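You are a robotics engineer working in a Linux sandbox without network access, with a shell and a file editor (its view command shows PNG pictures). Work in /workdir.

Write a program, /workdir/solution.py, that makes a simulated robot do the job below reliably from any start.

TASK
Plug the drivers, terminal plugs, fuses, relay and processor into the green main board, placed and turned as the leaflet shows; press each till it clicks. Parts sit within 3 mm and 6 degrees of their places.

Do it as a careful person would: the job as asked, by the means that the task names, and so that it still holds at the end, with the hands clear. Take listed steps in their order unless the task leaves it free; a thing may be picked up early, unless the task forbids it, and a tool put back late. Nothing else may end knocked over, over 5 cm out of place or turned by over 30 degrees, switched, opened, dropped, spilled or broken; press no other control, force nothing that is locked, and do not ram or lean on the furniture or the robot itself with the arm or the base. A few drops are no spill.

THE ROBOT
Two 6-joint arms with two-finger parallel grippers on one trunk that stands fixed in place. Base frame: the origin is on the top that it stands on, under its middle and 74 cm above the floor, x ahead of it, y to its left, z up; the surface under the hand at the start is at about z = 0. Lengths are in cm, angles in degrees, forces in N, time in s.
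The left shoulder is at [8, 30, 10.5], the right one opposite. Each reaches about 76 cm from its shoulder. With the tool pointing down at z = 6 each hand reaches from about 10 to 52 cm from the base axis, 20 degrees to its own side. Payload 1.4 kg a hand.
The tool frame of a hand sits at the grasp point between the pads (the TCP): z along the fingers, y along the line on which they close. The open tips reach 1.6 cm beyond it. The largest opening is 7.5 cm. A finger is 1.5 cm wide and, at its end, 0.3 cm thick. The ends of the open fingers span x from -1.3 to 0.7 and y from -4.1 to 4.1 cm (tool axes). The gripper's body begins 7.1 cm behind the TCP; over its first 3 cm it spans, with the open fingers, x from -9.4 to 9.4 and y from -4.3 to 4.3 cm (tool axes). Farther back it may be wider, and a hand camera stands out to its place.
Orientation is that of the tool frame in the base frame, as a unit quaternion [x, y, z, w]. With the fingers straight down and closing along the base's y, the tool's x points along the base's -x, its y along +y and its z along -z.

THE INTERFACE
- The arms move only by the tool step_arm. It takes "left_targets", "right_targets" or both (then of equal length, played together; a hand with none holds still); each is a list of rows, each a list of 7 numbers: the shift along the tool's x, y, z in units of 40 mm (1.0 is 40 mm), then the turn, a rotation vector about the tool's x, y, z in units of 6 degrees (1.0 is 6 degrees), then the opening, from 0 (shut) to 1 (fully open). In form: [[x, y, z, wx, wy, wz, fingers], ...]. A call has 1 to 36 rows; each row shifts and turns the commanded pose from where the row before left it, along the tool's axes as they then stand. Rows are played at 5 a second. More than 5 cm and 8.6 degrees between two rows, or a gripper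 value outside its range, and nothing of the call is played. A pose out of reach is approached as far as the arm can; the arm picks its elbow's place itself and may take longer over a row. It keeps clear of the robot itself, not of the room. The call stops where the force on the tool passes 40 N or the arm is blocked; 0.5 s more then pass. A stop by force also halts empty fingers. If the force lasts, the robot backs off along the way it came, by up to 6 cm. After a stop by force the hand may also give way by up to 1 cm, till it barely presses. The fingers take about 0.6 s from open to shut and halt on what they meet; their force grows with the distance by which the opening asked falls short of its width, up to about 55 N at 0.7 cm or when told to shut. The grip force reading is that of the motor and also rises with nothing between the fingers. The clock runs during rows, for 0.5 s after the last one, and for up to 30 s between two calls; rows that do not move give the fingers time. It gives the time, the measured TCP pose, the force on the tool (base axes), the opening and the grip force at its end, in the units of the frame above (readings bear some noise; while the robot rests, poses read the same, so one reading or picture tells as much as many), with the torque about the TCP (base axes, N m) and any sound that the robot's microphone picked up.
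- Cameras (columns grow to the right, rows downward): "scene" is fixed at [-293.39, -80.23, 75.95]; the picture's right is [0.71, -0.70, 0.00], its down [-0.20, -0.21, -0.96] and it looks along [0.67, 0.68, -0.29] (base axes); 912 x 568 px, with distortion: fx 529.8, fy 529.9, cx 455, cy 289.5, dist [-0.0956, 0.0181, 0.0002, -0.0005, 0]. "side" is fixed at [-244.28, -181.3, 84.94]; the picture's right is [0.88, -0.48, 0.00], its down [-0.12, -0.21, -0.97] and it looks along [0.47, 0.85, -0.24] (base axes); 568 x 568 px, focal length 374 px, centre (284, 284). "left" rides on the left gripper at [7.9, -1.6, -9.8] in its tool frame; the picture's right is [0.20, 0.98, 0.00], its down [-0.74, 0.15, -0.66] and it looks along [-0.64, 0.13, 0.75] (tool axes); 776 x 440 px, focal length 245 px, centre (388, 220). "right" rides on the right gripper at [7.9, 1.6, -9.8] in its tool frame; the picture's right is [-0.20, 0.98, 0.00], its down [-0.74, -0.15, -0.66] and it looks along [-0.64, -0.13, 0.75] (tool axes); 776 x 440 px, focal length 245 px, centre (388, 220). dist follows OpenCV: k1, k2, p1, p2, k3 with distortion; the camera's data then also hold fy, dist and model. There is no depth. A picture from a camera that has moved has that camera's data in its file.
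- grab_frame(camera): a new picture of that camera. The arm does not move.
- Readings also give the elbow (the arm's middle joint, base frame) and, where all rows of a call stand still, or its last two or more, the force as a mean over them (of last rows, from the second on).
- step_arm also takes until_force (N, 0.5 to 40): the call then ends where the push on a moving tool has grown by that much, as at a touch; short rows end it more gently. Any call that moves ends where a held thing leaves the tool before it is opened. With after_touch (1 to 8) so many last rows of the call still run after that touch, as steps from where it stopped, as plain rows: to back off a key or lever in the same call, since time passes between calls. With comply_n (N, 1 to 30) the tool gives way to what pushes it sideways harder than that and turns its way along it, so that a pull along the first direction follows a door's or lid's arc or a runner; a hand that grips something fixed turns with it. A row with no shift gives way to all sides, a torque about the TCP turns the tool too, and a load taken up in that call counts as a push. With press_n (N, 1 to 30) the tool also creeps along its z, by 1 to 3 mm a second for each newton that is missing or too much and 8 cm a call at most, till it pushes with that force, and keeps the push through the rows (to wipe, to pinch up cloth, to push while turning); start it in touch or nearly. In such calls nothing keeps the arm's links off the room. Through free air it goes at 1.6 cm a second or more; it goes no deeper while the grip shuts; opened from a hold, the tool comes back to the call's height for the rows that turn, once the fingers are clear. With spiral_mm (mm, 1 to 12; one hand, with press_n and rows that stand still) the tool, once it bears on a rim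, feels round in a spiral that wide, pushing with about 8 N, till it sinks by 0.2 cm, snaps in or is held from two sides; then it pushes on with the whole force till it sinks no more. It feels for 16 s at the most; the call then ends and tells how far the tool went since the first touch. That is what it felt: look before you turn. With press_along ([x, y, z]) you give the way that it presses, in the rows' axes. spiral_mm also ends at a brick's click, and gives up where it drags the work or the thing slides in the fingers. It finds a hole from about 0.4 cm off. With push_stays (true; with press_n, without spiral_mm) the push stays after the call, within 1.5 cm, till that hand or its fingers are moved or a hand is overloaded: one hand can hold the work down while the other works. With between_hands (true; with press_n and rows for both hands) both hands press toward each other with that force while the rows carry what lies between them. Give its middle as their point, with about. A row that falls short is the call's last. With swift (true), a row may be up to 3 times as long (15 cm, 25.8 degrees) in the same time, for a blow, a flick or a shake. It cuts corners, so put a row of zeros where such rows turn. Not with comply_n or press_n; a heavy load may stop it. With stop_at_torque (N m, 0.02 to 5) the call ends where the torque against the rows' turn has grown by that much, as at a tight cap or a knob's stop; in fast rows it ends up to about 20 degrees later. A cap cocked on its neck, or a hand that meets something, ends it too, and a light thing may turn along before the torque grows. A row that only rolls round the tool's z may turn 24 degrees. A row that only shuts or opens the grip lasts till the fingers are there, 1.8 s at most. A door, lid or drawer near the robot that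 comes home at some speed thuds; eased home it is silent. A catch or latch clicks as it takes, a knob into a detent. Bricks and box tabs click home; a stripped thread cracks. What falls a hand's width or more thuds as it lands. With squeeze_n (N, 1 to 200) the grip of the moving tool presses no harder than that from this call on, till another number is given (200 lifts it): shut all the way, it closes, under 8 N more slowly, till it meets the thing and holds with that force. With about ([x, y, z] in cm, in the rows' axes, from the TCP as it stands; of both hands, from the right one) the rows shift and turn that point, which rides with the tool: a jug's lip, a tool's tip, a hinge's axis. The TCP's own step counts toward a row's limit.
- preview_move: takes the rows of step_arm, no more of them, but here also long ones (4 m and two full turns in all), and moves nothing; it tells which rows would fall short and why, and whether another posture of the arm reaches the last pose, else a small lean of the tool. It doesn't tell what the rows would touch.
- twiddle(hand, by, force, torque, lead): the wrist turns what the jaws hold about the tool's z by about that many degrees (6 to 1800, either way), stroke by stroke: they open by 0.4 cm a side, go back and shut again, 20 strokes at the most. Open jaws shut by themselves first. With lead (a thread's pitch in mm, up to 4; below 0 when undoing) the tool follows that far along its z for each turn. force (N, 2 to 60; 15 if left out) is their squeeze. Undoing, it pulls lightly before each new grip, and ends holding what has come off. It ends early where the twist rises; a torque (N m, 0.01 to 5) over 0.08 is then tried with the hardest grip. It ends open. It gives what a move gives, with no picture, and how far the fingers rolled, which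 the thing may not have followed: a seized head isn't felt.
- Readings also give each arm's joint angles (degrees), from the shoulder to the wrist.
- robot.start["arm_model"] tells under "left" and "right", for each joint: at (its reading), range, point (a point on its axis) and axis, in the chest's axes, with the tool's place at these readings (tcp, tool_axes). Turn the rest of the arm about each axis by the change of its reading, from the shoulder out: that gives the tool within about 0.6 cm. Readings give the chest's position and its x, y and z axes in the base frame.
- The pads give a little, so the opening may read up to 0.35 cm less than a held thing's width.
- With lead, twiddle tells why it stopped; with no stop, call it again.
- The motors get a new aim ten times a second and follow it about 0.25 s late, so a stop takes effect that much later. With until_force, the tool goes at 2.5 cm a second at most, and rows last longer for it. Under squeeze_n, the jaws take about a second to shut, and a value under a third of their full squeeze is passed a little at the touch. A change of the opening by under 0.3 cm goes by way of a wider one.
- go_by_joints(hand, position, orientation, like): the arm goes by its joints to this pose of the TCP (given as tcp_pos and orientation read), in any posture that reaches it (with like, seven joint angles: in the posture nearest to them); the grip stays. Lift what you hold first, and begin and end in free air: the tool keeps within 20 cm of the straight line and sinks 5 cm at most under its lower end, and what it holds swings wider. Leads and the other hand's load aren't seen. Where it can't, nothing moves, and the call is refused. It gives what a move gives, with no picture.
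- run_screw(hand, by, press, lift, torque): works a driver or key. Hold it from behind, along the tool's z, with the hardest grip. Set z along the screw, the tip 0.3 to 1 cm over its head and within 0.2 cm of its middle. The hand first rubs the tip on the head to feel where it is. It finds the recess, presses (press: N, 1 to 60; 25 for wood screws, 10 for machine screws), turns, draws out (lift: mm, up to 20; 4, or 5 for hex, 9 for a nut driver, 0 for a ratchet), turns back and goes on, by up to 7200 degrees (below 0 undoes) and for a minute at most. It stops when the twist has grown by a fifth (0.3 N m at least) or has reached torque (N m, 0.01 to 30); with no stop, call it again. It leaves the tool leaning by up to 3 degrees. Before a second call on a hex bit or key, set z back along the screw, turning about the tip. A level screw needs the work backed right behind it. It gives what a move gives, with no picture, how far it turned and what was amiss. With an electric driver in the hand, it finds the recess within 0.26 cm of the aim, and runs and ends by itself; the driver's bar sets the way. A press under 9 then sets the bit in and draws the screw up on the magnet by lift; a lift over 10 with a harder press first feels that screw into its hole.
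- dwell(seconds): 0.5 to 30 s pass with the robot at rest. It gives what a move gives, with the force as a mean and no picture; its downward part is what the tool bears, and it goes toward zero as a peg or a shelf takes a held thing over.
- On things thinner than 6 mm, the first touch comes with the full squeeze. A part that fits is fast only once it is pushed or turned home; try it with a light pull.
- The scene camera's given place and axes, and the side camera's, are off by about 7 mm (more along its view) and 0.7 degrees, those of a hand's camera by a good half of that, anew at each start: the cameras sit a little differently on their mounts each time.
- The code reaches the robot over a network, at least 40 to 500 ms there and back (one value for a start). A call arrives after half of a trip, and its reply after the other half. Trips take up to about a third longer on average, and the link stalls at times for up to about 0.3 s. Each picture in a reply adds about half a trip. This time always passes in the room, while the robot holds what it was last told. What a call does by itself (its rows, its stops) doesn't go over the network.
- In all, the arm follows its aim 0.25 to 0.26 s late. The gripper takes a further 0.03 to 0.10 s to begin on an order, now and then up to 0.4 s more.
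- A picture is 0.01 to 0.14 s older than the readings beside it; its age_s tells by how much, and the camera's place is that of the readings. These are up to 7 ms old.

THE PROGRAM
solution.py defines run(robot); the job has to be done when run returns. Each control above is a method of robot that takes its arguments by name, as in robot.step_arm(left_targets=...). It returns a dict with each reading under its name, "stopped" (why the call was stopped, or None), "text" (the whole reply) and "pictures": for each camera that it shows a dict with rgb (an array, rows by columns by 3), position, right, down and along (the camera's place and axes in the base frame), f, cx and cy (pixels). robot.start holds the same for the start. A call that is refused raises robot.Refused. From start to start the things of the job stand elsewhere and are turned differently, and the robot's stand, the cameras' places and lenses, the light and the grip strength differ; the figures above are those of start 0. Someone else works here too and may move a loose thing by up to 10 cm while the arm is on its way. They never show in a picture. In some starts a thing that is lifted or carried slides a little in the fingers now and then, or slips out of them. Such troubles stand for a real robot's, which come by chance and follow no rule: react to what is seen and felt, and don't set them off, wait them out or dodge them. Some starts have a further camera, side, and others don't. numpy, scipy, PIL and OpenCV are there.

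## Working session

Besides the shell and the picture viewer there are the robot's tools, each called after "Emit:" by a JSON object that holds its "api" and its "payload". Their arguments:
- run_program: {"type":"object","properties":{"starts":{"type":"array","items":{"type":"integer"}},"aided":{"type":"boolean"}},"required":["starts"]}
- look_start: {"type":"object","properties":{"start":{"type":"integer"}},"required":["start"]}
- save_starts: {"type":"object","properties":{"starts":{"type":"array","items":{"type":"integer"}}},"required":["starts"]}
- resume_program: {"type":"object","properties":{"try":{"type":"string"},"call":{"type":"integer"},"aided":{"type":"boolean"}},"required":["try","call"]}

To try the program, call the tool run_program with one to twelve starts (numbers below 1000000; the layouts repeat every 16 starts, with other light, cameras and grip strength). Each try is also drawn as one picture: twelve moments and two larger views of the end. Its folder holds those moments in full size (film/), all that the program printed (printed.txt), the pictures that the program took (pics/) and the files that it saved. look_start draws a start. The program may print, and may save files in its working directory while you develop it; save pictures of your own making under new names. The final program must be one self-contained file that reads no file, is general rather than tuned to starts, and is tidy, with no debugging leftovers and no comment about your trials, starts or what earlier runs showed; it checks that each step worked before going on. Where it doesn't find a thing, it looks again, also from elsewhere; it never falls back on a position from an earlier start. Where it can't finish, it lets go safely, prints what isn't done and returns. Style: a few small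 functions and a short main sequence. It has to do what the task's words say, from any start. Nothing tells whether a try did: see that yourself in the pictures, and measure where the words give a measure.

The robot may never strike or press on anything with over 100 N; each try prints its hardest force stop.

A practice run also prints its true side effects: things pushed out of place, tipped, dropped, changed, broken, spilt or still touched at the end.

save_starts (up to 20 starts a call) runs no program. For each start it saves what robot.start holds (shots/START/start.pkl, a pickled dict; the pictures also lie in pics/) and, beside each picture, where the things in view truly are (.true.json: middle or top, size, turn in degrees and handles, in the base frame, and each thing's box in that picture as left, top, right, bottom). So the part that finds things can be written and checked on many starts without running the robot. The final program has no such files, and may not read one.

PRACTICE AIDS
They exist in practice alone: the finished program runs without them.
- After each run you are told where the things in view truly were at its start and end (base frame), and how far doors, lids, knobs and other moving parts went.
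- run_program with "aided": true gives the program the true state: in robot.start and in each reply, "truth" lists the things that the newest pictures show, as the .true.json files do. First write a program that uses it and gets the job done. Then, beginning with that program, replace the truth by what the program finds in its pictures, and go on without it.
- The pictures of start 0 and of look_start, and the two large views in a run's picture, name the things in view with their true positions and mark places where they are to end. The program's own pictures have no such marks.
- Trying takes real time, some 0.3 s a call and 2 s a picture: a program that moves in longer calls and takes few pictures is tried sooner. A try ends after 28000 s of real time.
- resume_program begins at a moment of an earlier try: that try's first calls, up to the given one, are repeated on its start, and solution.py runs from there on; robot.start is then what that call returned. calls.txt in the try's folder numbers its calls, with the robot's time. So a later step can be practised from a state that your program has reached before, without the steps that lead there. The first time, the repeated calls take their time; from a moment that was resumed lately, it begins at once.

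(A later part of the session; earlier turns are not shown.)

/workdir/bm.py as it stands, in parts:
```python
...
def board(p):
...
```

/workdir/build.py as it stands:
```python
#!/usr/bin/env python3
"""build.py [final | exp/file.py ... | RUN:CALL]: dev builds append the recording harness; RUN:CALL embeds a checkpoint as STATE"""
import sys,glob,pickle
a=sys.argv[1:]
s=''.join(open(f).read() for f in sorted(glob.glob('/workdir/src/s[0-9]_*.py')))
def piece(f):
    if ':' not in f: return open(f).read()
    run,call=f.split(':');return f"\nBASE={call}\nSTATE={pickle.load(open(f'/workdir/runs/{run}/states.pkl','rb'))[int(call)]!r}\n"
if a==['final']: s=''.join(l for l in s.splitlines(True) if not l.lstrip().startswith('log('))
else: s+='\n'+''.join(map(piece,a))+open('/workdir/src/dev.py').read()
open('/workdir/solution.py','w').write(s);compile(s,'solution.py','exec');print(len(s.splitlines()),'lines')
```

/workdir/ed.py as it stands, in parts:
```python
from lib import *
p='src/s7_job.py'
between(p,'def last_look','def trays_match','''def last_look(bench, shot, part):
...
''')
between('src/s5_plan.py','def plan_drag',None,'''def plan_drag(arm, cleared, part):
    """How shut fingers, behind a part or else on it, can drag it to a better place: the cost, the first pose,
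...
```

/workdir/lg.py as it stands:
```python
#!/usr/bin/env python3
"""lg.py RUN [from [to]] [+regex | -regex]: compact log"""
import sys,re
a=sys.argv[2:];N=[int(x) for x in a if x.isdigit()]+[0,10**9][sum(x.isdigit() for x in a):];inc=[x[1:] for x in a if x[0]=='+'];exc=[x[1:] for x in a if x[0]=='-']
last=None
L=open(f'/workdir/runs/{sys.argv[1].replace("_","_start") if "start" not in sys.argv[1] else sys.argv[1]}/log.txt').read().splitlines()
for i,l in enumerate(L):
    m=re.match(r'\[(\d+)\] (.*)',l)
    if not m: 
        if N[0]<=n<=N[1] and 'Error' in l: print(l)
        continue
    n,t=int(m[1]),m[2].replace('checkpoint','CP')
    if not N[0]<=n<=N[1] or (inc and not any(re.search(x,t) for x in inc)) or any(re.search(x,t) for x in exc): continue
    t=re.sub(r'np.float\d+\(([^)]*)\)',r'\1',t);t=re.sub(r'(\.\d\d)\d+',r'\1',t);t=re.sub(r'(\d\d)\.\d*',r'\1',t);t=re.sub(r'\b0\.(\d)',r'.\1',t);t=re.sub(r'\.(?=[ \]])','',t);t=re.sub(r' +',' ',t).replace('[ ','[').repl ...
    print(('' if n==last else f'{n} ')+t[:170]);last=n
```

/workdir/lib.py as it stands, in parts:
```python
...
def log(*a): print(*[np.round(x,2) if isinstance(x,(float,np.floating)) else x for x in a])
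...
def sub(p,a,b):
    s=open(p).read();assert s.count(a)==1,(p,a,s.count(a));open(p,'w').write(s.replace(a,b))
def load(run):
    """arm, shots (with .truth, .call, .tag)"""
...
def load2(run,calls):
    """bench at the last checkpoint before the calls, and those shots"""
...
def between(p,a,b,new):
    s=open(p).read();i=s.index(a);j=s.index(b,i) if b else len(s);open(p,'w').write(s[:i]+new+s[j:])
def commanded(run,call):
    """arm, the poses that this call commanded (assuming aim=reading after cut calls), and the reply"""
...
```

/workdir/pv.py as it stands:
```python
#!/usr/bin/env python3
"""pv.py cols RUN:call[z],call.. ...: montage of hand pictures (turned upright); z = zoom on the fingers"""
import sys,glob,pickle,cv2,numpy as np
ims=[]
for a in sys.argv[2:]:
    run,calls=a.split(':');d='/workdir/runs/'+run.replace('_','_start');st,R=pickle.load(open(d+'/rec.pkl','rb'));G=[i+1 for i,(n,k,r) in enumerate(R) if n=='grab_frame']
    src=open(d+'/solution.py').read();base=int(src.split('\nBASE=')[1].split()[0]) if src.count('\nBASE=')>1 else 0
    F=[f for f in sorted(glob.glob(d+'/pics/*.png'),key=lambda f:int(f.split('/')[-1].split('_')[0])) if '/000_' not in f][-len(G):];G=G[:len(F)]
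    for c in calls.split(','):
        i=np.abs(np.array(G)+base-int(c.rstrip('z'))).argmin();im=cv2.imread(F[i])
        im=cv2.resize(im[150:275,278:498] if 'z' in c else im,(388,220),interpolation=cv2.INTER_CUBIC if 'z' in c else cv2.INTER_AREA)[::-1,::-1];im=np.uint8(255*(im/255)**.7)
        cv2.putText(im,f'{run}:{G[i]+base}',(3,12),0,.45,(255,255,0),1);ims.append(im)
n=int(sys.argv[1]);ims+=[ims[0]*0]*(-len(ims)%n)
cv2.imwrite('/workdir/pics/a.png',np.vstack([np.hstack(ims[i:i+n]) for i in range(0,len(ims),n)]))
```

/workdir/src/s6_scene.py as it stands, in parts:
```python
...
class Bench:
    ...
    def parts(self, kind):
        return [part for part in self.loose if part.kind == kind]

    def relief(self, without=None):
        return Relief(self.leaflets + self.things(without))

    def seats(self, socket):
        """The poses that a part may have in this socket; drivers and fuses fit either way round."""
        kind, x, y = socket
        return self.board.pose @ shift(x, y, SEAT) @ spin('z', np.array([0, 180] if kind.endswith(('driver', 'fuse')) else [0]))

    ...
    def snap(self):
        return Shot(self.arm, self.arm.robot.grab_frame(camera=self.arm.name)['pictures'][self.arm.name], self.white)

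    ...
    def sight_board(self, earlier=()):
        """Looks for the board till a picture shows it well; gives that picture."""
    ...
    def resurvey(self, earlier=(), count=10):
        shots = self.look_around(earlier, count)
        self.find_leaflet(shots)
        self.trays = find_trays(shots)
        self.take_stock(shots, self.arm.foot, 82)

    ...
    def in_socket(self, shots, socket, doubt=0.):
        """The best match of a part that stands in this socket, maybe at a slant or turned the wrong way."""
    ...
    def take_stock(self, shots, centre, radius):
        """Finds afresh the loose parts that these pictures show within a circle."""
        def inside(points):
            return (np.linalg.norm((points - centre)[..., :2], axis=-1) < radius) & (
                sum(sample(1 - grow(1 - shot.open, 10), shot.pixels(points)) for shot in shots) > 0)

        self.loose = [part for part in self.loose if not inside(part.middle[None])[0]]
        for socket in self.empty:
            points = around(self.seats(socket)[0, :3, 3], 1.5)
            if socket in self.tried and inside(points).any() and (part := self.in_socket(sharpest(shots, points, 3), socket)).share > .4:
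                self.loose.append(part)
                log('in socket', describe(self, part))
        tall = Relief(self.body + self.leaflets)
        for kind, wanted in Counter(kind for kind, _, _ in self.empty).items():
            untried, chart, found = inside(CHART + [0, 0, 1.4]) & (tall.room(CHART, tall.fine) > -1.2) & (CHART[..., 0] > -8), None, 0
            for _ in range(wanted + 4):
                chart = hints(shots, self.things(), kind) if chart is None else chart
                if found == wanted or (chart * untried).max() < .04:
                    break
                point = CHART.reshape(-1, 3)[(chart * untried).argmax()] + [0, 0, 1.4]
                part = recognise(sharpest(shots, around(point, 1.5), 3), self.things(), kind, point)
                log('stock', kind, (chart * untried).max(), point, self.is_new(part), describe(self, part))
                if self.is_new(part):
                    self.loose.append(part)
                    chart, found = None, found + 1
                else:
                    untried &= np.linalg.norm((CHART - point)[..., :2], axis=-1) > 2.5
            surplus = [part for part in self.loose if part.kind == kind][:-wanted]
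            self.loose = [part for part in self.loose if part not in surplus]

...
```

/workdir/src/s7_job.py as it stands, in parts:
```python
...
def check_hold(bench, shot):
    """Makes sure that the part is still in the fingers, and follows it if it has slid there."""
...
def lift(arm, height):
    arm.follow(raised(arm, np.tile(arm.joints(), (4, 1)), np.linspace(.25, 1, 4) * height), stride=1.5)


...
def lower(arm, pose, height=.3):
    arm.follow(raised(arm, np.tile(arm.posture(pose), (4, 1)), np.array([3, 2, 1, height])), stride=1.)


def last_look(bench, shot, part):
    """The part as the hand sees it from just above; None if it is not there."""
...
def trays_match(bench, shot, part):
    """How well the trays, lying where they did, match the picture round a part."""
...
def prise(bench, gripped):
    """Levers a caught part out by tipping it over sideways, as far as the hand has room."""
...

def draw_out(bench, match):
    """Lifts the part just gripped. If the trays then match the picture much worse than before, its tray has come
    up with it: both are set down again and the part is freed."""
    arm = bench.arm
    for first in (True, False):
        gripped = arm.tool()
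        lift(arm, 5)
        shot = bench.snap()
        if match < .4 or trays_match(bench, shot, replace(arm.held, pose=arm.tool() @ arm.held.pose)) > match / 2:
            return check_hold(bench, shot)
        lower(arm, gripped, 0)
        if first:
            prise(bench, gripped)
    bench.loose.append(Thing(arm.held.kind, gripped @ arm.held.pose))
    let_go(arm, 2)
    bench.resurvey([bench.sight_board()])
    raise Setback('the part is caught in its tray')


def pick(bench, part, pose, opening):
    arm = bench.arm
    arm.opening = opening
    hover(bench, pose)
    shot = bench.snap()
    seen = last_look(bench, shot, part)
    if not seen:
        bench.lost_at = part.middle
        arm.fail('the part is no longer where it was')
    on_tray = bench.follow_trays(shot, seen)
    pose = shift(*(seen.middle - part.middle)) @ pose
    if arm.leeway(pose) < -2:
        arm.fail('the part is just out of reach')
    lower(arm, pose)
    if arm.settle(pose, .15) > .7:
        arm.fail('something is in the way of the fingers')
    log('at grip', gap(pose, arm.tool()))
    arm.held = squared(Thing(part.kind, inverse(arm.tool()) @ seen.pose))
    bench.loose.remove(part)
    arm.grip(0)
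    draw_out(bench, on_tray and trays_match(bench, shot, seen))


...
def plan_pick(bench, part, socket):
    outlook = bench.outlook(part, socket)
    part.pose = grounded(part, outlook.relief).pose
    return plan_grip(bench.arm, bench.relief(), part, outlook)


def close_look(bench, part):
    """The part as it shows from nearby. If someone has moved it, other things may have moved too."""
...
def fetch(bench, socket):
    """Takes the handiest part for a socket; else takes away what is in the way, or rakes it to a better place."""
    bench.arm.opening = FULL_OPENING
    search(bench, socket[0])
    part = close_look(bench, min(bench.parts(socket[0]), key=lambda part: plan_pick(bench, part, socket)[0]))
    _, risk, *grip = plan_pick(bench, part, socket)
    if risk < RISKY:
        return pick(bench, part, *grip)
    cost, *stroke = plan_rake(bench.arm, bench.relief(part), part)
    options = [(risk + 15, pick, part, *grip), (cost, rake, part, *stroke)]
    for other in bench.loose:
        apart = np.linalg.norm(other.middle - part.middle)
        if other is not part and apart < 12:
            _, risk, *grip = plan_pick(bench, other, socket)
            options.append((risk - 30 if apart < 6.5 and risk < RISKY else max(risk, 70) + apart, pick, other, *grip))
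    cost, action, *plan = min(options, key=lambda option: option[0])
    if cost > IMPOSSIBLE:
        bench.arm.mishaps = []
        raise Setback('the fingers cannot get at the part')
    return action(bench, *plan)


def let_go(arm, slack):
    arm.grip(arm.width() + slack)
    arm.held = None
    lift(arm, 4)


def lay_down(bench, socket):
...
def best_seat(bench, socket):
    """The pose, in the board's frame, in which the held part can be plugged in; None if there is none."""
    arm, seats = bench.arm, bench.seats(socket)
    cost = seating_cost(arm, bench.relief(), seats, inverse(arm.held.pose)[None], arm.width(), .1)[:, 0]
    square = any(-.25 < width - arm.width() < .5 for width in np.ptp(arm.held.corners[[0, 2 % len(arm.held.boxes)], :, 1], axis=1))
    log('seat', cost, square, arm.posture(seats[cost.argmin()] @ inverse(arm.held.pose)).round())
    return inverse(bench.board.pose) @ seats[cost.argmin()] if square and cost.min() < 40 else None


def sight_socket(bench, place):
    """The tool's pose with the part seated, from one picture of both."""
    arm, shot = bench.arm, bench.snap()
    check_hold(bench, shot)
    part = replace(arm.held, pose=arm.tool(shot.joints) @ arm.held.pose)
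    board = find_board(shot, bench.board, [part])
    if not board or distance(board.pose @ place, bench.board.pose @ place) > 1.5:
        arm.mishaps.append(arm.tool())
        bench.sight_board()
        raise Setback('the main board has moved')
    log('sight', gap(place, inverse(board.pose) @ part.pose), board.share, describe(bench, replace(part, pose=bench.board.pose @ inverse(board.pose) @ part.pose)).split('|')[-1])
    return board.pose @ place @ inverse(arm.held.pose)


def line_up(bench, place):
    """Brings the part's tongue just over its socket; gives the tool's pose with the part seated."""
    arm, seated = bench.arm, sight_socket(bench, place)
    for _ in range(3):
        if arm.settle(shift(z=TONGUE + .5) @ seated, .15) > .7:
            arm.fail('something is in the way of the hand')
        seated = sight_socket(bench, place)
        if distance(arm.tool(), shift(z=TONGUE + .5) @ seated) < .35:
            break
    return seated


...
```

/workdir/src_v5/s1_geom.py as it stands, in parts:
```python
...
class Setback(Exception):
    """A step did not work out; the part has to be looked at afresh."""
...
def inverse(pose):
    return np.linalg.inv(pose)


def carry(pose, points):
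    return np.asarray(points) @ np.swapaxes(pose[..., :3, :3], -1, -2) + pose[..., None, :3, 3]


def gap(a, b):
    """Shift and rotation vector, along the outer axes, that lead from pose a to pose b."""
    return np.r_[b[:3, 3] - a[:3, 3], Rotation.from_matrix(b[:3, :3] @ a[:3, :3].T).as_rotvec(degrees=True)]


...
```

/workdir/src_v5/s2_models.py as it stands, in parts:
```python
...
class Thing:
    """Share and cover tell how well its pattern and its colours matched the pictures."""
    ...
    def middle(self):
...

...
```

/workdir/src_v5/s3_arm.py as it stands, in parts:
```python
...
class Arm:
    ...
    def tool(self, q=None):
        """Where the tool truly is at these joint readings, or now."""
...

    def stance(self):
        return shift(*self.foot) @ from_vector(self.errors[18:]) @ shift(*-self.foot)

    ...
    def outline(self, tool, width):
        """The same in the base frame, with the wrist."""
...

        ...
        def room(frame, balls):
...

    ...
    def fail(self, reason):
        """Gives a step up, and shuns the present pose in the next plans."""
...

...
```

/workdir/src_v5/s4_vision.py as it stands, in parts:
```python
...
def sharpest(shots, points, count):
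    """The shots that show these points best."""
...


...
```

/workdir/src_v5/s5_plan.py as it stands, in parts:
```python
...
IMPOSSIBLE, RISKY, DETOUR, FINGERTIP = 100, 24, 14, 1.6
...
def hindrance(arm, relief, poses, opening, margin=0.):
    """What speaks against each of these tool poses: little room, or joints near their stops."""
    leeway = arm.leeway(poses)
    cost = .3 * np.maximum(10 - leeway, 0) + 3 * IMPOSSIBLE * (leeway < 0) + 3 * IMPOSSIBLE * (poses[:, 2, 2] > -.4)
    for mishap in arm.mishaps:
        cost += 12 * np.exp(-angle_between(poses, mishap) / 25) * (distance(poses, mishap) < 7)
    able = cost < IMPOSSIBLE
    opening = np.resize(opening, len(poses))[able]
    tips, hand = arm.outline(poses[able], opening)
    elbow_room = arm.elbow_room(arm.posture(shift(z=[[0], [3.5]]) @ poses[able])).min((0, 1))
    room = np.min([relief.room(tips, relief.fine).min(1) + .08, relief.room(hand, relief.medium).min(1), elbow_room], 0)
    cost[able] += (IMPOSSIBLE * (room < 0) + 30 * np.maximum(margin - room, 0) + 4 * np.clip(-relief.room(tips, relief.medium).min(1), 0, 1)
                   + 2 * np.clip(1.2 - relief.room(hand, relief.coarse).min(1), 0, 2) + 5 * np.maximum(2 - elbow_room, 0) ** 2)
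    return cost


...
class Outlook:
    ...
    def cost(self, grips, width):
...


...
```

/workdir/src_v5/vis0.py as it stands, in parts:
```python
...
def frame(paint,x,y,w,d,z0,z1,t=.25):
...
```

```bash
cd /workdir && cat src/s2_models.py | sed -n 1,136p && cat lib.py | head -60
```

```text
# ---------------------------------------------------------------- the things, as sets of boxes

# The ranges of hue, saturation and brightness in which each paint shows, with the table's grey as white.
PAINTS = dict(red=(-12, 10, .42, 1, .2, 2), orange=(16, 32, .45, 1, .45, 3), yellow=(41, 64, .4, 1, .5, 3),
              green=(100, 138, .35, 1, .15, 2), blue=(212, 236, .42, 1, .2, 2), purple=(248, 280, .2, .7, .15, 1),
              black=(-180, 540, 0, .4, 0, .42), slate=(-180, 540, 0, .4, 0, .55), plate=(-180, 540, 0, .2, .1, .8),
              metal=(-180, 540, 0, .2, .4, 2), white=(-180, 540, 0, .2, .45, 2), gold=(25, 55, .35, .9, .1, 1.2),
              wood=(25, 55, .3, .8, .15, .9), pcb=(120, 160, .25, .8, .15, .75), teal=(180, 212, .18, .55, .35, 1.3),
              table=(-180, 540, 0, .1, .5, 1.3), paper=(-180, 540, 0, .2, 1.15, 3))
PAINT = {name: number for number, name in enumerate(PAINTS)}


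def box(paint, x, y, width, depth, bottom, top):
    return [[x - width / 2, y - depth / 2, bottom, x + width / 2, y + depth / 2, top, PAINT[paint]]]


def rim(paint, x, y, width, depth, bottom, top, wall=.23):
    return sum((box(paint, x + side * (width - wall) / 2, y, wall, depth, bottom, top)
                + box(paint, x, y + side * (depth - wall) / 2, width, wall, bottom, top) for side in (-1, 1)), [])


def corners(boxes):
    return np.where(list(product((0, 1), repeat=3)), boxes[:, None, 3:6], boxes[:, None, :3])


# A part's origin is the tapered end of its tongue. Its first box is the body, by which it is gripped.
def plug():
    boxes = box('green', 0, 0, 2.17, 1.34, .8, 2.58) + box('green', 0, 0, 1.74, .5, .14, .8)
    for x in np.linspace(-.762, .762, 4):
        boxes += box('black', x, .16, .29, .49, 2.58, 2.59) + box('metal', x, -.67, .24, .24, 1.69, 1.93)
    return boxes


def driver(paint):
    boxes = box(paint, 0, 0, 2.17, 2.52, .95, 1.2) + box('gold', 0, 0, .6, 2.6, .14, .8)
    boxes += box(paint, 0, 0, 2.35, 3.6, .8, .95)
    for x in np.linspace(-1.008, 1.008, 7):
        boxes += box(paint, x, 0, .15, 2.52, 1.2, 2.45)
    for x, y in product((-.7, 0, .7), (-1.51, 1.51)):
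        boxes += box('black', x, y, .3, .18, .95, 1)
    return boxes


def fuse(paint):
    return box(paint, 0, 0, 2.85, .76, .8, 2.88) + box('metal', 0, 0, 2.38, .1, .14, .8)


def relay():
    return (box('black', 0, 0, 2.72, 2.72, .8, 3.22) + box('black', 0, 0, 1.78, 1, .14, .8)
            + box('white', 0, .27, 1.62, .37, 3.22, 3.23) + box('white', 0, -.28, 2.14, .37, 3.22, 3.23))


def processor():
    boxes = box('metal', 0, 0, 4.56, 2.8, 1, 2.04) + box('gold', 0, 0, 3.8, .6, .14, .8)
    boxes += box('purple', 0, 0, 5.2, 3.4, .8, 1) + box('white', 0, .63, 3.45, .38, 2.04, 2.05)
    for row in range(4):
        boxes += box('red', 0, -.28 - .21 * row, .7 - .2 * row, .21, 2.04, 2.05)
    return boxes


# What goes where on the main board, in the order of the leaflet. Every part is turned like the board.
SOCKETS = [*(('plug', x, 5.8) for x in np.linspace(-11, 11, 6)),
           *(('red driver', x, .4) for x in (-11, -6.6, 2.2)), *(('blue driver', x, .4) for x in (-2.2, 6.6, 11)),
           ('yellow fuse', -10.8, -4.8), ('orange fuse', -5.4, -4.8), ('relay', .8, -4.8), ('processor', 8.8, -4.8)]
SEAT, TONGUE = 1.9, .8


def main_board():
    boxes = box('plate', 0, 0, 30, 18, 0, .6) + box('pcb', 0, 0, 28, 15, 1.64, 1.8)
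    sizes = dict(plug=(2.38, 1.18), driver=(1.12, 3.12), fuse=(2.9, .7), relay=(2.3, 1.5), processor=(4.32, 1.1))
    patches = dict(driver=(2.94, 4.24), fuse=(3.84, 1.85))
    for kind, x, y in SOCKETS:
        paint, _, family = kind.rpartition(' ')
        boxes += rim('green' if kind == 'plug' else 'black', x, y, *sizes[family], 1.8, 2.68)
        if paint:
            boxes += box(paint, x, y, *patches[family], 1.8, 1.81)
    return boxes


def tray(holders):
    boxes = box('wood', 0, 0, 15, 25, 0, .99) + box('teal', 0, 0, 15, 25, .99, 1)
    for (y, x), size in zip(product((8.3, 2.8, -2.7, -8.3), (-3.8, 3.8)), holders):
        boxes += rim('slate', x, y, *size, 1, 1.9)
    return boxes


def leaflet():
    return sum((box('slate', 0, y, 42, .5, 0, min(2 * y + 19.5, 27)) for y in np.arange(-9.5, 12, .5)),
               box('slate', 0, 24, 200, 24, 0, 60))


MODELS = {name: np.array(boxes) for name, boxes in {
    'plug': plug(), 'red driver': driver('red'), 'blue driver': driver('blue'), 'yellow fuse': fuse('yellow'),
    'orange fuse': fuse('orange'), 'relay': relay(), 'processor': processor(), 'main board': main_board(),
    'tray A': tray([(1.2, 3.2)] * 6 + [(3, .8)] * 2), 'tray B': tray([(2.5, 1.3)] * 6 + [(4.4, 1.2), (2.4, 1.6)]),
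    'leaflet': leaflet(), 'idle arm': box('slate', 14, 0, 44, 16, 0, 45),
    'shoulder': box('slate', 0, 0, 9, 9, -10.5, 4), 'upper arm': box('slate', 0, 0, 8, 10, -4, 31),
    'trunk': box('slate', 0, 0, 8, 8, 0, 16) + box('slate', 0, 0, 11, 11, 0, 1) + box('slate', 5, 30, 11, 22, 0, 1) + box('slate', 5, -30, 11, 22, 0, 1),
}.items()}


@dataclass(eq=False)
class Thing:
    """Share and cover tell how well its pattern and its colours matched the pictures."""
    kind: str
    pose: np.ndarray
    share: float = 0.
    cover: float = 0.
    slips: np.ndarray = 0.
    boxes: np.ndarray = None

    def __post_init__(self):
        self.boxes = MODELS[self.kind] if self.boxes is None else self.boxes

    @property
    def size(self):
        return self.boxes[:, 3:6].max(0) - self.boxes[:, :3].min(0, initial=0)

    @property
    def middle(self):
        return carry(self.pose, [(0, 0, self.size[2] / 2)])[0]

    @property
    def corners(self):
        return carry(self.pose, corners(self.boxes))


def body_middle(kind):
    return np.array([0, 0, (TONGUE + MODELS[kind][:, 5].max()) / 2])


def merit(thing):
    """How believable a match is; parts seldom lie on their heads."""
    return thing.share + thing.cover - .25 * (thing.pose[2, 2] < -.5)
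import glob,pickle,time,sys,json,re,os
exec(compile(''.join(open(f).read() for f in sorted(glob.glob('/workdir/src/s[0-9]_*.py'))),'/workdir/solution.py','exec'))
_d=open('/workdir/src/dev.py').read();TRUTH={};exec(_d[_d.index('NAMES='):_d.index('class Recorder')])
np.set_printoptions(precision=2,suppress=True,linewidth=200)
from types import SimpleNamespace as NS
def log(*a): print(*[np.round(x,2) if isinstance(x,(float,np.floating)) else x for x in a])
def mkarm(name,s=0): return Arm(NS(start=pickle.load(open(f'/workdir/shots/{s}/start.pkl','rb'))),name)
def sub(p,a,b):
    s=open(p).read();assert s.count(a)==1,(p,a,s.count(a));open(p,'w').write(s.replace(a,b))
def load(run):
    """arm, shots (with .truth, .call, .tag)"""
    d=glob.glob(f'/workdir/runs/{run}')[0];st,R=pickle.load(open(d+'/rec.pkl','rb'))
    G=[(i+1,r) for i,(n,k,r) in enumerate(R) if n=='grab_frame'];h=list(G[-1][1]['pictures'])[0]
    arm=Arm(NS(start=st),h);F=[f for f in sorted(glob.glob(d+'/pics/*.png'),key=lambda f:int(f.split('/')[-1].split('_')[0])) if '/000_' not in f];S=[]
    tags=dict(pickle.load(open(d+'/tags.pkl','rb'))[1]) if os.path.exists(d+'/tags.pkl') else {}
    if os.path.exists(d+'/errors.npy'): arm.errors=np.load(d+'/errors.npy')
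    for (i,r),f in zip(G,F):
        arm.reply=next((c for n,k,c in R[i-1::-1] if h+'_grip_width' in c),st)
        s=Shot(arm,dict(r['pictures'][h],rgb=cv2.imread(f)[...,::-1].copy()),(150,150,150));s.truth=r.get('truth');s.call=i;s.tag=tags.get(i);s.file=f;S.append(s)
    w=table_grey(S[:5])
    for s in S: s.white=w
    return arm,S
RUNS=['008_start1']+[f'010_start{s}' for s in(0,4,6,7,12,13)]
def wire(shot,things,col=(255,255,0),k=1,im=None):
    im=cv2.resize(shot.rgb,None,fx=k,fy=k,interpolation=cv2.INTER_CUBIC) if im is None else im
    f=render(things,shot.camera,FRAME,k)[1];e=(f!=np.roll(f,1,0))|(f!=np.roll(f,1,1));im[e]=col;return im
def montage(ims,cols,name='a',size=None):
    if size: ims=[cv2.resize(i,size,interpolation=cv2.INTER_AREA) for i in ims]
    ims=list(ims)+[ims[0]*0]*(-len(ims)%cols)
    cv2.imwrite(f'/workdir/pics/{name}.png',np.vstack([np.hstack(ims[i:i+cols]) for i in range(0,len(ims),cols)])[...,::-1])
def state(run,call):
    d=pickle.loads(pickle.load(open(f'/workdir/runs/{run}/states.pkl','rb'))[call]);return d
def load2(run,calls):
    """bench at the last checkpoint before the calls, and those shots"""
    run=run.replace('_','_start');D=f'/workdir/runs/{run}';st,R=pickle.load(open(D+'/rec.pkl','rb'));S=pickle.load(open(D+'/states.pkl','rb'))
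    src=open(D+'/solution.py').read();base=int(src.split('\nBASE=')[1].split()[0]) if src.count('\nBASE=')>1 else 0
    exec(_d[_d.index('def restore'):_d.index("BASE=globals")].replace('lookouts(a);',''),globals())
    b,_=restore(NS(start=st),S[max([k for k in S if k<=max(calls)] or [min(S)])]);arm=b.arm;h=arm.name;reply=arm.reply
    G=[i+1 for i,(n,k,r) in enumerate(R) if n=='grab_frame'];F=[f for f in sorted(glob.glob(D+'/pics/*.png'),key=lambda f:int(f.split('/')[-1].split('_')[0])) if '/000_' not in f][-len(G):];out=[]
    for c in calls:
        j=np.abs(np.array(G)+base-c).argmin();i=G[j];arm.reply=next((c for n,k,c in R[i-1::-1] if h+'_grip_width' in c),st)
        s=Shot(arm,dict(R[i-1][2]['pictures'][h],rgb=cv2.imread(F[j])[...,::-1].copy()),b.white);s.truth=R[i-1][2].get('truth');s.call=i+base;out.append(s)
    arm.reply=reply;return b,out
def zoom(shot,thing,k=4,size=70):
    s=shot.facing(thing.middle);w=np.s_[(220-size//2)*k:(220+size//2)*k,(388-size//2)*k:(388+size//2)*k]
    return [cv2.resize(s.rgb,None,fx=k,fy=k,interpolation=cv2.INTER_CUBIC)[w],wire(s,[thing],k=k)[w]]
def between(p,a,b,new):
    s=open(p).read();i=s.index(a);j=s.index(b,i) if b else len(s);open(p,'w').write(s[:i]+new+s[j:])
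def commanded(run,call):
    """arm, the poses that this call commanded (assuming aim=reading after cut calls), and the reply"""
    run=run.replace('_','_start');st,R=pickle.load(open(f'/workdir/runs/{run}/rec.pkl','rb'));h=[k for n,k,r in R if n=='grab_frame'][0]['camera'];arm=Arm(NS(start=st),h);aim=arm.aim
    for i,(n,k,r) in enumerate(R[:call]):
        if 'refused' in r or n in('grab_frame','preview_move'): continue
        P=[aim];arm.reply=r
        if n=='go_by_joints' and k['hand']==h: aim=shift(*k['position']);aim[:3,:3]=Rotation.from_quat(k['orientation']).as_matrix()
        for row in k.get(h+'_targets',[]): aim=aim@from_vector(np.array(row[:6])*[4,4,4,6,6,6]);P.append(aim)
        if r['stopped'] or 'out of reach' in r['text']: aim=arm.reading()
    return arm,np.array(P),r
```

```bash
cd /workdir && ./lg.py 040_37 0 2000 '+hold|at grip|last look|SETBACK|trays' | cut -c1-220 | awk 'NR<=60' | grep -n "" | sed -n 1,60p
```

```text
1:46 last look [.01 -.02 .02 -.13 .03 .45] plug at [8.76 11 2.17] r 19 up [0 0 1] yaw 174 sh .83 cv .55 | d [-.02 -.06 -.13] tilt 0/0 dyaw 1
2:48 at grip [-.01 .07 -.05 .31 .22 .06]
3:49 trays .92 1480 1569
4:51 trays .85 1625 1532
5:hold [-.01 .05 -.02] moved .06 share .86 width 1.32 tilt 0/0 dyaw -1
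6:53 hold [.02 -.01 -.01] moved .01 share .75 width 1.32 tilt 0/0 dyaw 0
7:57 hold [.02 0 -.01] moved .01 share .75 width 1.32 tilt 0/0 dyaw -0
8:72 last look [-.05 -.01 .08 .2 .05 .56] plug at [35 2.08 1.23] r 41 up [0 0 1] yaw 107 sh .87 cv .56 | d [0 -.14 -.07] tilt 0/0 dyaw 1
9:74 at grip [.04 0 .08 -.03 -.04 -.19]
10:77 hold [.02 .06 .02] moved .07 share .87 width 1.31 tilt 1/1 dyaw -0
11:79 hold [0 -.02 -.02] moved .02 share .73 width 1.31 tilt 1/0 dyaw -0
12:81 hold [0 -.03 -.02] moved .03 share .77 width 1.31 tilt 0/1 dyaw -0
13:96 last look [-.27 .08 .03 .21 .2 .64] plug at [15 24 1.19] r 11 up [0 0 1] yaw 30 sh .92 cv .48 | d [-.25 0 -.11] tilt 0/0 dyaw 1
14:98 at grip [.04 -.03 -.07 .14 -.06 -.01]
15:101 hold [-.02 .04 -.03] moved .06 share .88 width 1.28 tilt 0/0 dyaw -0
16:103 hold [-.03 -.03 -.03] moved .05 share .22 width 1.28 tilt 0/0 dyaw 0
17:hold slid [.38 -.02 .27] .2 .04
18:105 hold [.32 -.03 .25] moved .41 share .11 width 1.28 tilt 0/0 dyaw -0
19:hold slid [.41 -.03 .27] .32 .01
20:121 last look [-.02 .13 .05 0 -.01 .07] plug at [11 -2.34 2.21] r 33 up [0 0 1] yaw 71 sh .90 cv .51 | d [.03 -.05 -.09] tilt 0/0 dyaw 0
21:123 at grip [.07 -.02 -.05 -.14 -.18 -.2]
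22:124 trays .96 1715 1653
23:126 trays .97 1622 1596
24:hold [-.09 .05 -.08] moved .13 share .91 width 1.29 tilt 0/0 dyaw 0
25:129 hold [.01 -.02 -.01] moved .02 share .75 width 1.29 tilt 0/1 dyaw -0
26:131 hold [.01 -.02 -.01] moved .02 share .73 width 1.29 tilt 0/0 dyaw 0
27:146 last look [-.11 .08 .06 -.02 -.14 .09] plug at [23 1.7 2.22] r 33 up [0 0 1] yaw 128 sh .85 cv .48 | d [-.08 -.07 -.08] tilt 0/0 dyaw 0
28:149 at grip [.02 -.02 -.1 .07 -.04 -.17]
29:150 trays .93 1480 1583
30:152 trays .94 1620 1681
31:hold [.04 .06 .02] moved .07 share .67 width 2.14 tilt 1/0 dyaw -0
32:154 hold [.01 -.02 -.01] moved .02 share .74 width 2.14 tilt 1/1 dyaw -0
33:156 hold [0 -.02 -.01] moved .02 share .78 width 2.14 tilt 0/0 dyaw 0
34:171 last look [.1 .06 -.1 .13 -.1 .65] plug at [23 9.89 1.17] r 27 up [-.99 0 -.16] yaw 53 sh .78 cv .30 | d [.28 .12 -.53] tilt 99/143 dyaw -180
35:173 at grip [-.04 .05 .01 .14 .06 -.02]
36:176 hold [-.21 .04 -.16] moved .26 share .86 width 1.31 tilt 99/143 dyaw -178
37:hold slid [-.22 .04 -.15] .86 .0
38:178 hold [-.01 -.02 -0] moved .02 share .83 width 1.31 tilt 179/62 dyaw 2
39:188 last look [-.22 .11 .02 -.03 -.05 -1.25] plug at [36 48 1.11] r 36 up [-1 0 0] yaw -31 sh .65 cv .46 | d [-.28 .02 .01] tilt 90/90 dyaw 15
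40:190 at grip [.03 -.02 .06 0 -.08 .08]
41:193 hold [-.13 .05 -.1] moved .17 share -.49 width 2.46 tilt 90/62 dyaw -106
42:hold slid [-.44 .05 -.41] .24 -.01
43:196 hold [.06 -.12 .05] moved .14 share -.24 width 2.46 tilt 4/90 dyaw 23
44:hold slid [.53 .04 .32] .18 -.03
45:230 SETBACK the part is no longer where it was 
46:270 SETBACK no plug is in sight 
47:305 SETBACK no plug is in sight 
48:343 SETBACK no plug is in sight 
49:378 SETBACK no plug is in sight 
50:413 SETBACK no plug is in sight 
51:419 last look [-.06 -.08 .02 .1 -.29 .66] red driver at [50 13 1.1] r 48 up [-.01 0 1] yaw -166 sh .66 cv .57 | d [-.07 -.25 -.37] tilt 0/0 dyaw 0
52:421 at grip [-.04 -.03 -.1 -.02 .22 -.14]
53:424 hold [-.01 .06 -.03] moved .07 share .61 width 2.0 tilt 0/0 dyaw -0
54:426 hold [.01 -.01 0] moved .02 share .58 width 2.0 tilt 0/1 dyaw 1
55:429 hold [.02 -.02 -0] moved .02 share .65 width 2.0 tilt 1/0 dyaw -0
56:437 hold [.01 -.01 -.01] moved .01 share .6 width 2.0 tilt 1/1 dyaw -0
57:439 hold [.02 -.02 -0] moved .02 share .66 width 2.0 tilt 0/0 dyaw -0
58:456 last look [-.14 .19 .03 -.36 -.03 .41] red driver at [60 48 1.11] r 57 up [0 -.01 1] yaw 24 sh .80 cv .64 | d [-.09 .15 -.21] tilt 0/0 dyaw -1
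59:459 at grip [-.04 -.01 -.01 -.22 .14 -.19]
60:462 hold [.02 .05 .02] moved .06 share .87 width 2.53 tilt 0/0 dyaw -0
```

```bash
cd /workdir && ./pv.py 2 040_37:188,193,196,200 && ./lg.py 040_37 183 202 | cut -c1-260
```

```text
186 upset 0
upset 0
stock plug .22 [36 48 1.4] True plug at [36 48 1.11] r 36 up [-1 .01 0] yaw 5 sh .90 cv .71 | d [-.04 -.07 .01] tilt 90/90 dyaw 51
grip 44 5.95 [0 -54 0 0 0 0 1.1] tilt 36 [-12 45 80 78 121 -50]
188 last look [-.22 .11 .02 -.03 -.05 -1.25] plug at [36 48 1.11] r 36 up [-1 0 0] yaw -31 sh .65 cv .46 | d [-.28 .02 .01] tilt 90/90 dyaw 15
190 at grip [.03 -.02 .06 0 -.08 .08]
193 hold [-.13 .05 -.1] moved .17 share -.49 width 2.46 tilt 90/62 dyaw -106
hold slid [-.44 .05 -.41] .24 -.01
CP 193 t=440 ('plug', 11, 5.8)
seat [340] False [18 26 102 86 44 -131]
rest 32 up [0 0 1] [33 47] [-54 20 112 61 38 -104]
194 SAYS heard: thud
196 hold [.06 -.12 .05] moved .14 share -.24 width 2.46 tilt 4/90 dyaw 23
hold slid [.53 .04 .32] .18 -.03
202 laid plug at [33 47 1.15] r 32 up [0 0 1] yaw -45 sh .00 cv .00 | d [-3.32 -1.83 .05] tilt 0/90 dyaw 1
CP 202 t=456 ('plug', 11, 5.8)
grip 1.26 .8 [0 21 0 0 .3 0 1.1] tilt 21 [-15 27 100 65 109 -58]
```

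View /workdir/pics/a.png

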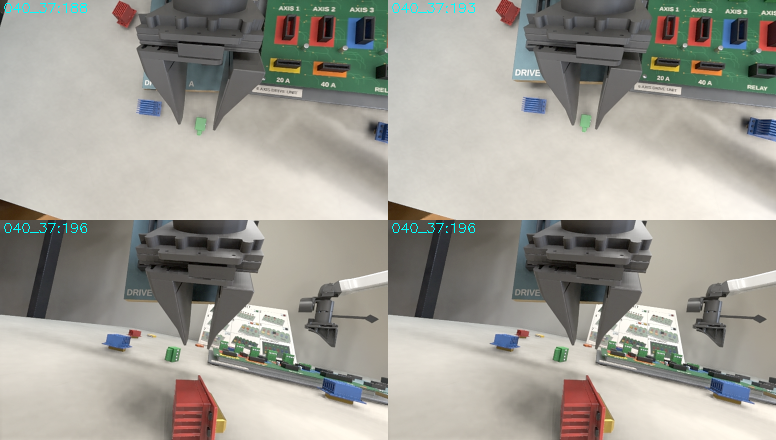

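```bash
cd /workdir && export OMP_NUM_THREADS=1 && cat > /tmp/t.py <<'E'
from lib import *
b,S=load2('040_37',[188])
b2,S2=load2('040_37',[193])
arm=b.arm
a,P,r=commanded('040_37',190)
a.errors=arm.errors
T=a.tool();print(T)
rel=b.relief()
for w in (3.5,2.46,1.3):
    tips,hand=a.outline(T[None],np.array([w]))
    for H in (rel.fine,rel.medium,rel.coarse):
        ro=rel.room(hand,H)[0];i=ro.argmin();print(w,ro.min(),hand[0,i],carry(inverse(T),hand[0,i][None]))
print([ (t.kind,gap(np.eye(4),t.pose)) for t in b.trays])
print([(t['name'],t.get('middle'),t.get('turn')) for t in S[0].truth if 'tray' in t['name'].lower() or 'drive' in t['name'].lower()])
part=[p for p in b.loose if p.kind=='plug']
print([p.middle for p in part])
import builtins
describe=lambda b,p:(p.share,p.cover)
p=last_look(b,S[0],part[0]);print(p and p.middle)
q=last_look(b,S2[0],replace(p));print(q and q.middle)
E
python3 - < /tmp/t.py
```

```text
[[-0.57  0.71 -0.41 37.11]
 [ 0.58  0.7   0.42 47.95]
 [ 0.59  0.   -0.81  2.47]
 [ 0.    0.    0.    1.  ]]
3.5 0.09733994792894873 [43.02 38.7   1.1 ] [[-9.5  -2.25 -5.2 ]]
3.5 0.09514891560221472 [41.41 37.13  1.1 ] [[-9.5 -4.5 -5.2]]
3.5 -0.8026600282291934 [43.02 38.7   1.1 ] [[-9.5  -2.25 -5.2 ]]
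2.46 0.09733994792894873 [43.02 38.7   1.1 ] [[-9.5  -2.25 -5.2 ]]
2.46 0.09514891560221472 [41.41 37.13  1.1 ] [[-9.5 -4.5 -5.2]]
2.46 -0.8026600282291934 [43.02 38.7   1.1 ] [[-9.5  -2.25 -5.2 ]]
1.3 0.09733994792894873 [43.02 38.7   1.1 ] [[-9.5  -2.25 -5.2 ]]
1.3 0.09514891560221472 [41.41 37.13  1.1 ] [[-9.5 -4.5 -5.2]]
1.3 -0.8026600282291934 [43.02 38.7   1.1 ] [[-9.5  -2.25 -5.2 ]]
[('tray A', array([  52.02,   39.1 ,    0.  ,    0.  ,   -0.  , -130.01])), ('tray B', array([  16.56,    2.76,    0.  ,   -0.  ,    0.  , -135.5 ]))]
[('motor driver', None, None), ('motor driver', None, None), ('motor driver', None, None), ('motor driver', None, None), ('drive unit parts board', None, None), ('drive unit parts board', None, None), ('drive unit leaflet', None, None)]
[array([36.  , 49.  ,  1.29])]
last look [ 0.38 -0.23 -0.02 -0.02  0.06 -0.94] plug at [36.38 48.77  1.28] r 36 up [-0.  0. -1.] yaw -46 sh 0.46 cv 0.44 | d [ 0.05 -0.04  0.18] tilt 180/90 dyaw 0
[36.38 48.77  1.28]
last look [-0.14 -0.   -0.   -0.01  0.02 -0.46] plug at [36.24 48.77  1.28] r 36 up [-0.  0. -1.] yaw -46 sh 0.41 cv -0.02 | d [-0.09 -0.05  0.18] tilt 180/90 dyaw -0
[36.24 48.77  1.28]
```

```bash
cd /workdir && export OMP_NUM_THREADS=1 && cat > /tmp/e.py <<'E'
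from lib import *
sub('src/s6_scene.py',"""            if socket in self.tried and inside(points).any() and (part := self.in_socket(sharpest(shots, points, 3), socket)).share > .4:
                self.loose.append(part)
                log('in socket', describe(self, part))
""","""            part = socket in self.tried and inside(points).any() and self.in_socket(sharpest(shots, points, 3), socket)
            if part and part.share > .4 and part.cover > -.08:
                self.loose.append(part)
                log('in socket', describe(self, part))
""")
sub('src/s6_scene.py',"""    def relief(self, without=None):""","""    def blocking(self, socket):
        \"\"\"The loose parts that lie on this socket.\"\"\"
        return [part for part in self.loose if np.linalg.norm(part.middle[:2] - self.seats(socket)[0, :2, 3]) < 2.8]

    def relief(self, without=None):""")
sub('src/s5_plan.py',"""    room = np.min([relief.room(tips, relief.fine).min(1) + .08, relief.room(hand, relief.medium).min(1), elbow_room], 0)
    cost[able] += (IMPOSSIBLE * (room < 0) + 30 * np.maximum(margin - room, 0) + 4 * np.clip(-relief.room(tips, relief.medium).min(1), 0, 1)
                   + 2 * np.clip(1.2 - relief.room(hand, relief.coarse).min(1), 0, 2) + 5 * np.maximum(2 - elbow_room, 0) ** 2)
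""","""    hand_room = relief.room(hand, relief.medium).min(1)
    room = np.min([relief.room(tips, relief.fine).min(1) + .08, hand_room, elbow_room], 0)
    cost[able] += (IMPOSSIBLE * (room < 0) + 30 * np.maximum(margin - room, 0) + 4 * np.clip(-relief.room(tips, relief.medium).min(1), 0, 1)
                   + 14 * np.clip(.5 - hand_room, 0, .5) + 2 * np.clip(1.2 - relief.room(hand, relief.coarse).min(1), 0, 2)
                   + 5 * np.maximum(2 - elbow_room, 0) ** 2)
""")
between('src/s7_job.py','def draw_out','def pick(','''def draw_out(bench, match):
    """Lifts the part just gripped. If the trays then match the picture much worse than before, its tray has come
    up with it: both are set down again and the part is freed. If the part stays behind, whatever the fingers
    hold instead is put back."""
    arm = bench.arm
    for first in (True, False):
        gripped, part = arm.tool(), arm.load()
        lift(arm, 5)
        shot = bench.snap()
        caught = match > .4 and trays_match(bench, shot, arm.load()) < match / 2
        if not caught:
            check_hold(bench, shot)
            if arm.held.share or not last_look(bench, shot, part):
                return
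        lower(arm, gripped, 0)
        if not (caught and first):
            break
        prise(bench, gripped)
    bench.loose.append(part)
    arm.mishaps.append(gripped)
    let_go(arm, 2)
    bench.resurvey([bench.sight_board()])
    raise Setback('the part does not come free')


''')
sub('src/s3_arm.py',"""    def stance(self):""","""    def load(self):
        \"\"\"The held part, in the base frame.\"\"\"
        return Thing(self.held.kind, self.tool() @ self.held.pose)

    def stance(self):""")
sub('src/s7_job.py',"""    part = close_look(bench, min(bench.parts(socket[0]), key=lambda part: plan_pick(bench, part, socket)[0]))""",
"""    part = close_look(bench, min(bench.blocking(socket) or bench.parts(socket[0]), key=lambda part: plan_pick(bench, part, socket)[0]))""")
sub('src/s7_job.py',"""if square and cost.min() < 40 else None""","""if square and cost.min() < 45 and not bench.blocking(socket) else None""")
sub('src/s7_job.py',"""            arm.fail('something is in the way of the hand')""","""            bench.lost_at = (bench.board.pose @ place)[:3, 3]
            arm.fail('something is in the way of the hand')""")
sub('src/s7_job.py',"""    arm.mishaps.append(arm.tool())
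    check_hold(bench, bench.snap())
    return lay_down(bench, socket)""","""    arm.mishaps.append(arm.tool())
    bench.lost_at = (bench.board.pose @ place)[:3, 3]
    check_hold(bench, bench.snap())
    return lay_down(bench, socket)""")
E
python3 - < /tmp/e.py; grep -n "lost_at" src/*.py; grep -n "class Shot" -A45 src/s4_vision.py
```

```text
src/dev.py:53:    STATES[len(REC)+BASE]=pickle.dumps(dict(arm={k:v for k,v in vars(a).items() if k not in('robot','reply','held','given_up')},held=pack([a.held])[0] if a.held else None,lost=bench.lost_at,reply={k:v for k,v in a.reply.items() if k!='pictures'},white=bench.white,empty=bench.empty,
src/dev.py:59:    a.held=Thing(*d['held'][:4]) if d.get('held') else None;b.lost_at=d.get('lost');vars(a).setdefault('clicks',0);vars(a).setdefault('popped',False);b.troubles={};b.tried=set();vars(a).setdefault('mishaps',[]);vars(a).setdefault('given_up',[]);a.given_up=[];vars(a).setdefault('droop',0);vars(a).setdefault('balks',1)
src/s6_scene.py:57:        self.leaflets, self.trays, self.loose, self.empty, self.lost_at = [], [], [], list(SOCKETS), None
src/s7_job.py:133:        bench.lost_at = part.middle
src/s7_job.py:165:    if bench.lost_at is not None:
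src/s7_job.py:166:        point, bench.lost_at = np.r_[bench.lost_at[:2], 1.5], None
src/s7_job.py:192:        bench.lost_at = part.middle
src/s7_job.py:268:            bench.lost_at = (bench.board.pose @ place)[:3, 3]
src/s7_job.py:306:    bench.lost_at = (bench.board.pose @ place)[:3, 3]
src/s7_job.py:356:        arm.held, bench.lost_at = None, arm.tool()[:3, 3]
55:class Shot:
56-    """A picture of a hand's camera."""
57-
58-    def __init__(self, arm, picture, white=None):
59-        self.arm, self.rgb, self.width = arm, picture['rgb'], arm.width()
60-        self.joints = arm.solve(camera_pose(picture) @ inverse(arm.given_mount))
61-        self.place()
62-        self.white = white or table_grey([self])
63-
64-    def place(self):
65-        """Works out the camera's pose by the arm's present calibration."""
66-        self.camera = self.arm.tool(self.joints) @ self.arm.mount()
67-        self.open = open_view(self.arm.mount(), self.width, 14 if self.arm.errors is USUAL_ERRORS else 4)
68-        limbs = [Thing(*limb) for limb in zip(('shoulder', 'upper arm'), self.arm.links(self.joints))]
69-        self.open[render(limbs, self.camera)[1] >= 0] = 0
70-
71-    def facing(self, point):
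72-        """The picture as if the camera had been turned toward the point."""
73-        turn, lens = upended(unit(carry(inverse(self.camera), [point])[0])), np.c_[np.eye(3, 2) * FOCAL, [*CENTRE, 1]]
74-        shot = copy(self)
75-        shot.camera = self.camera @ inverse(turn)
76-        shot.rgb, shot.open = (cv2.warpPerspective(image, lens @ turn[:3, :3] @ inverse(lens), FRAME[2:]) for image in (self.rgb, self.open))
77-        return shot
78-
79-    def pixels(self, points):
80-        return project(carry(inverse(self.camera), points))
81-
82-    def codes(self, window=FRAME):
83-        return np.int32(crop(self.rgb, window) >> 2) @ np.int32([4096, 64, 1])
84-
85-    def likeness(self, paint):
86-        return palette(self.white)[PAINT[paint]][self.codes()]
87-
88-    def window(self, thing, margin):
89-        pixels = self.pixels(thing.corners).reshape(-1, 2)
90-        size = np.array(FRAME[2:])
91-        return (*np.int32(np.clip(pixels.min(0) - margin, 0, size - 8)), *np.int32(np.clip(pixels.max(0) + margin, 8, size)))
92-
93-
94-def table_grey(shots):
95-    """The commonest pale colour straight below the camera."""
96-    spread = np.stack(combinations(np.arange(-20, 20), np.arange(-20, 20), [0]), -1)
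97-    colours = np.float32(np.vstack([sample(shot.rgb * shot.open[..., None], shot.pixels(spread + shot.camera[:3, 3] * [1, 1, 0]))
98-                                    for shot in shots]))
99-    pale = colours[(np.ptp(colours, axis=1) < .3 * colours.mean(1)) & (colours.mean(1) > 60)]
100-    return tuple(np.median(pale, 0)) if len(pale) > 20 else (150., 150., 150.)
```

```bash
cd /workdir && export OMP_NUM_THREADS=1 && ./build.py && timeout 575 python3 fake.py 036_4 2>&1 | tail -3 | cut -c1-300
```

```text
1830 lines
  log('grip', cost[best], risk[best], choices[best], 'tilt', np.degrees(np.arccos(-poses[best, 2, 2])), arm.posture(poses[best]).round())
16 of 16 parts are plugged in.
real 341 s, cpu 339 s
```

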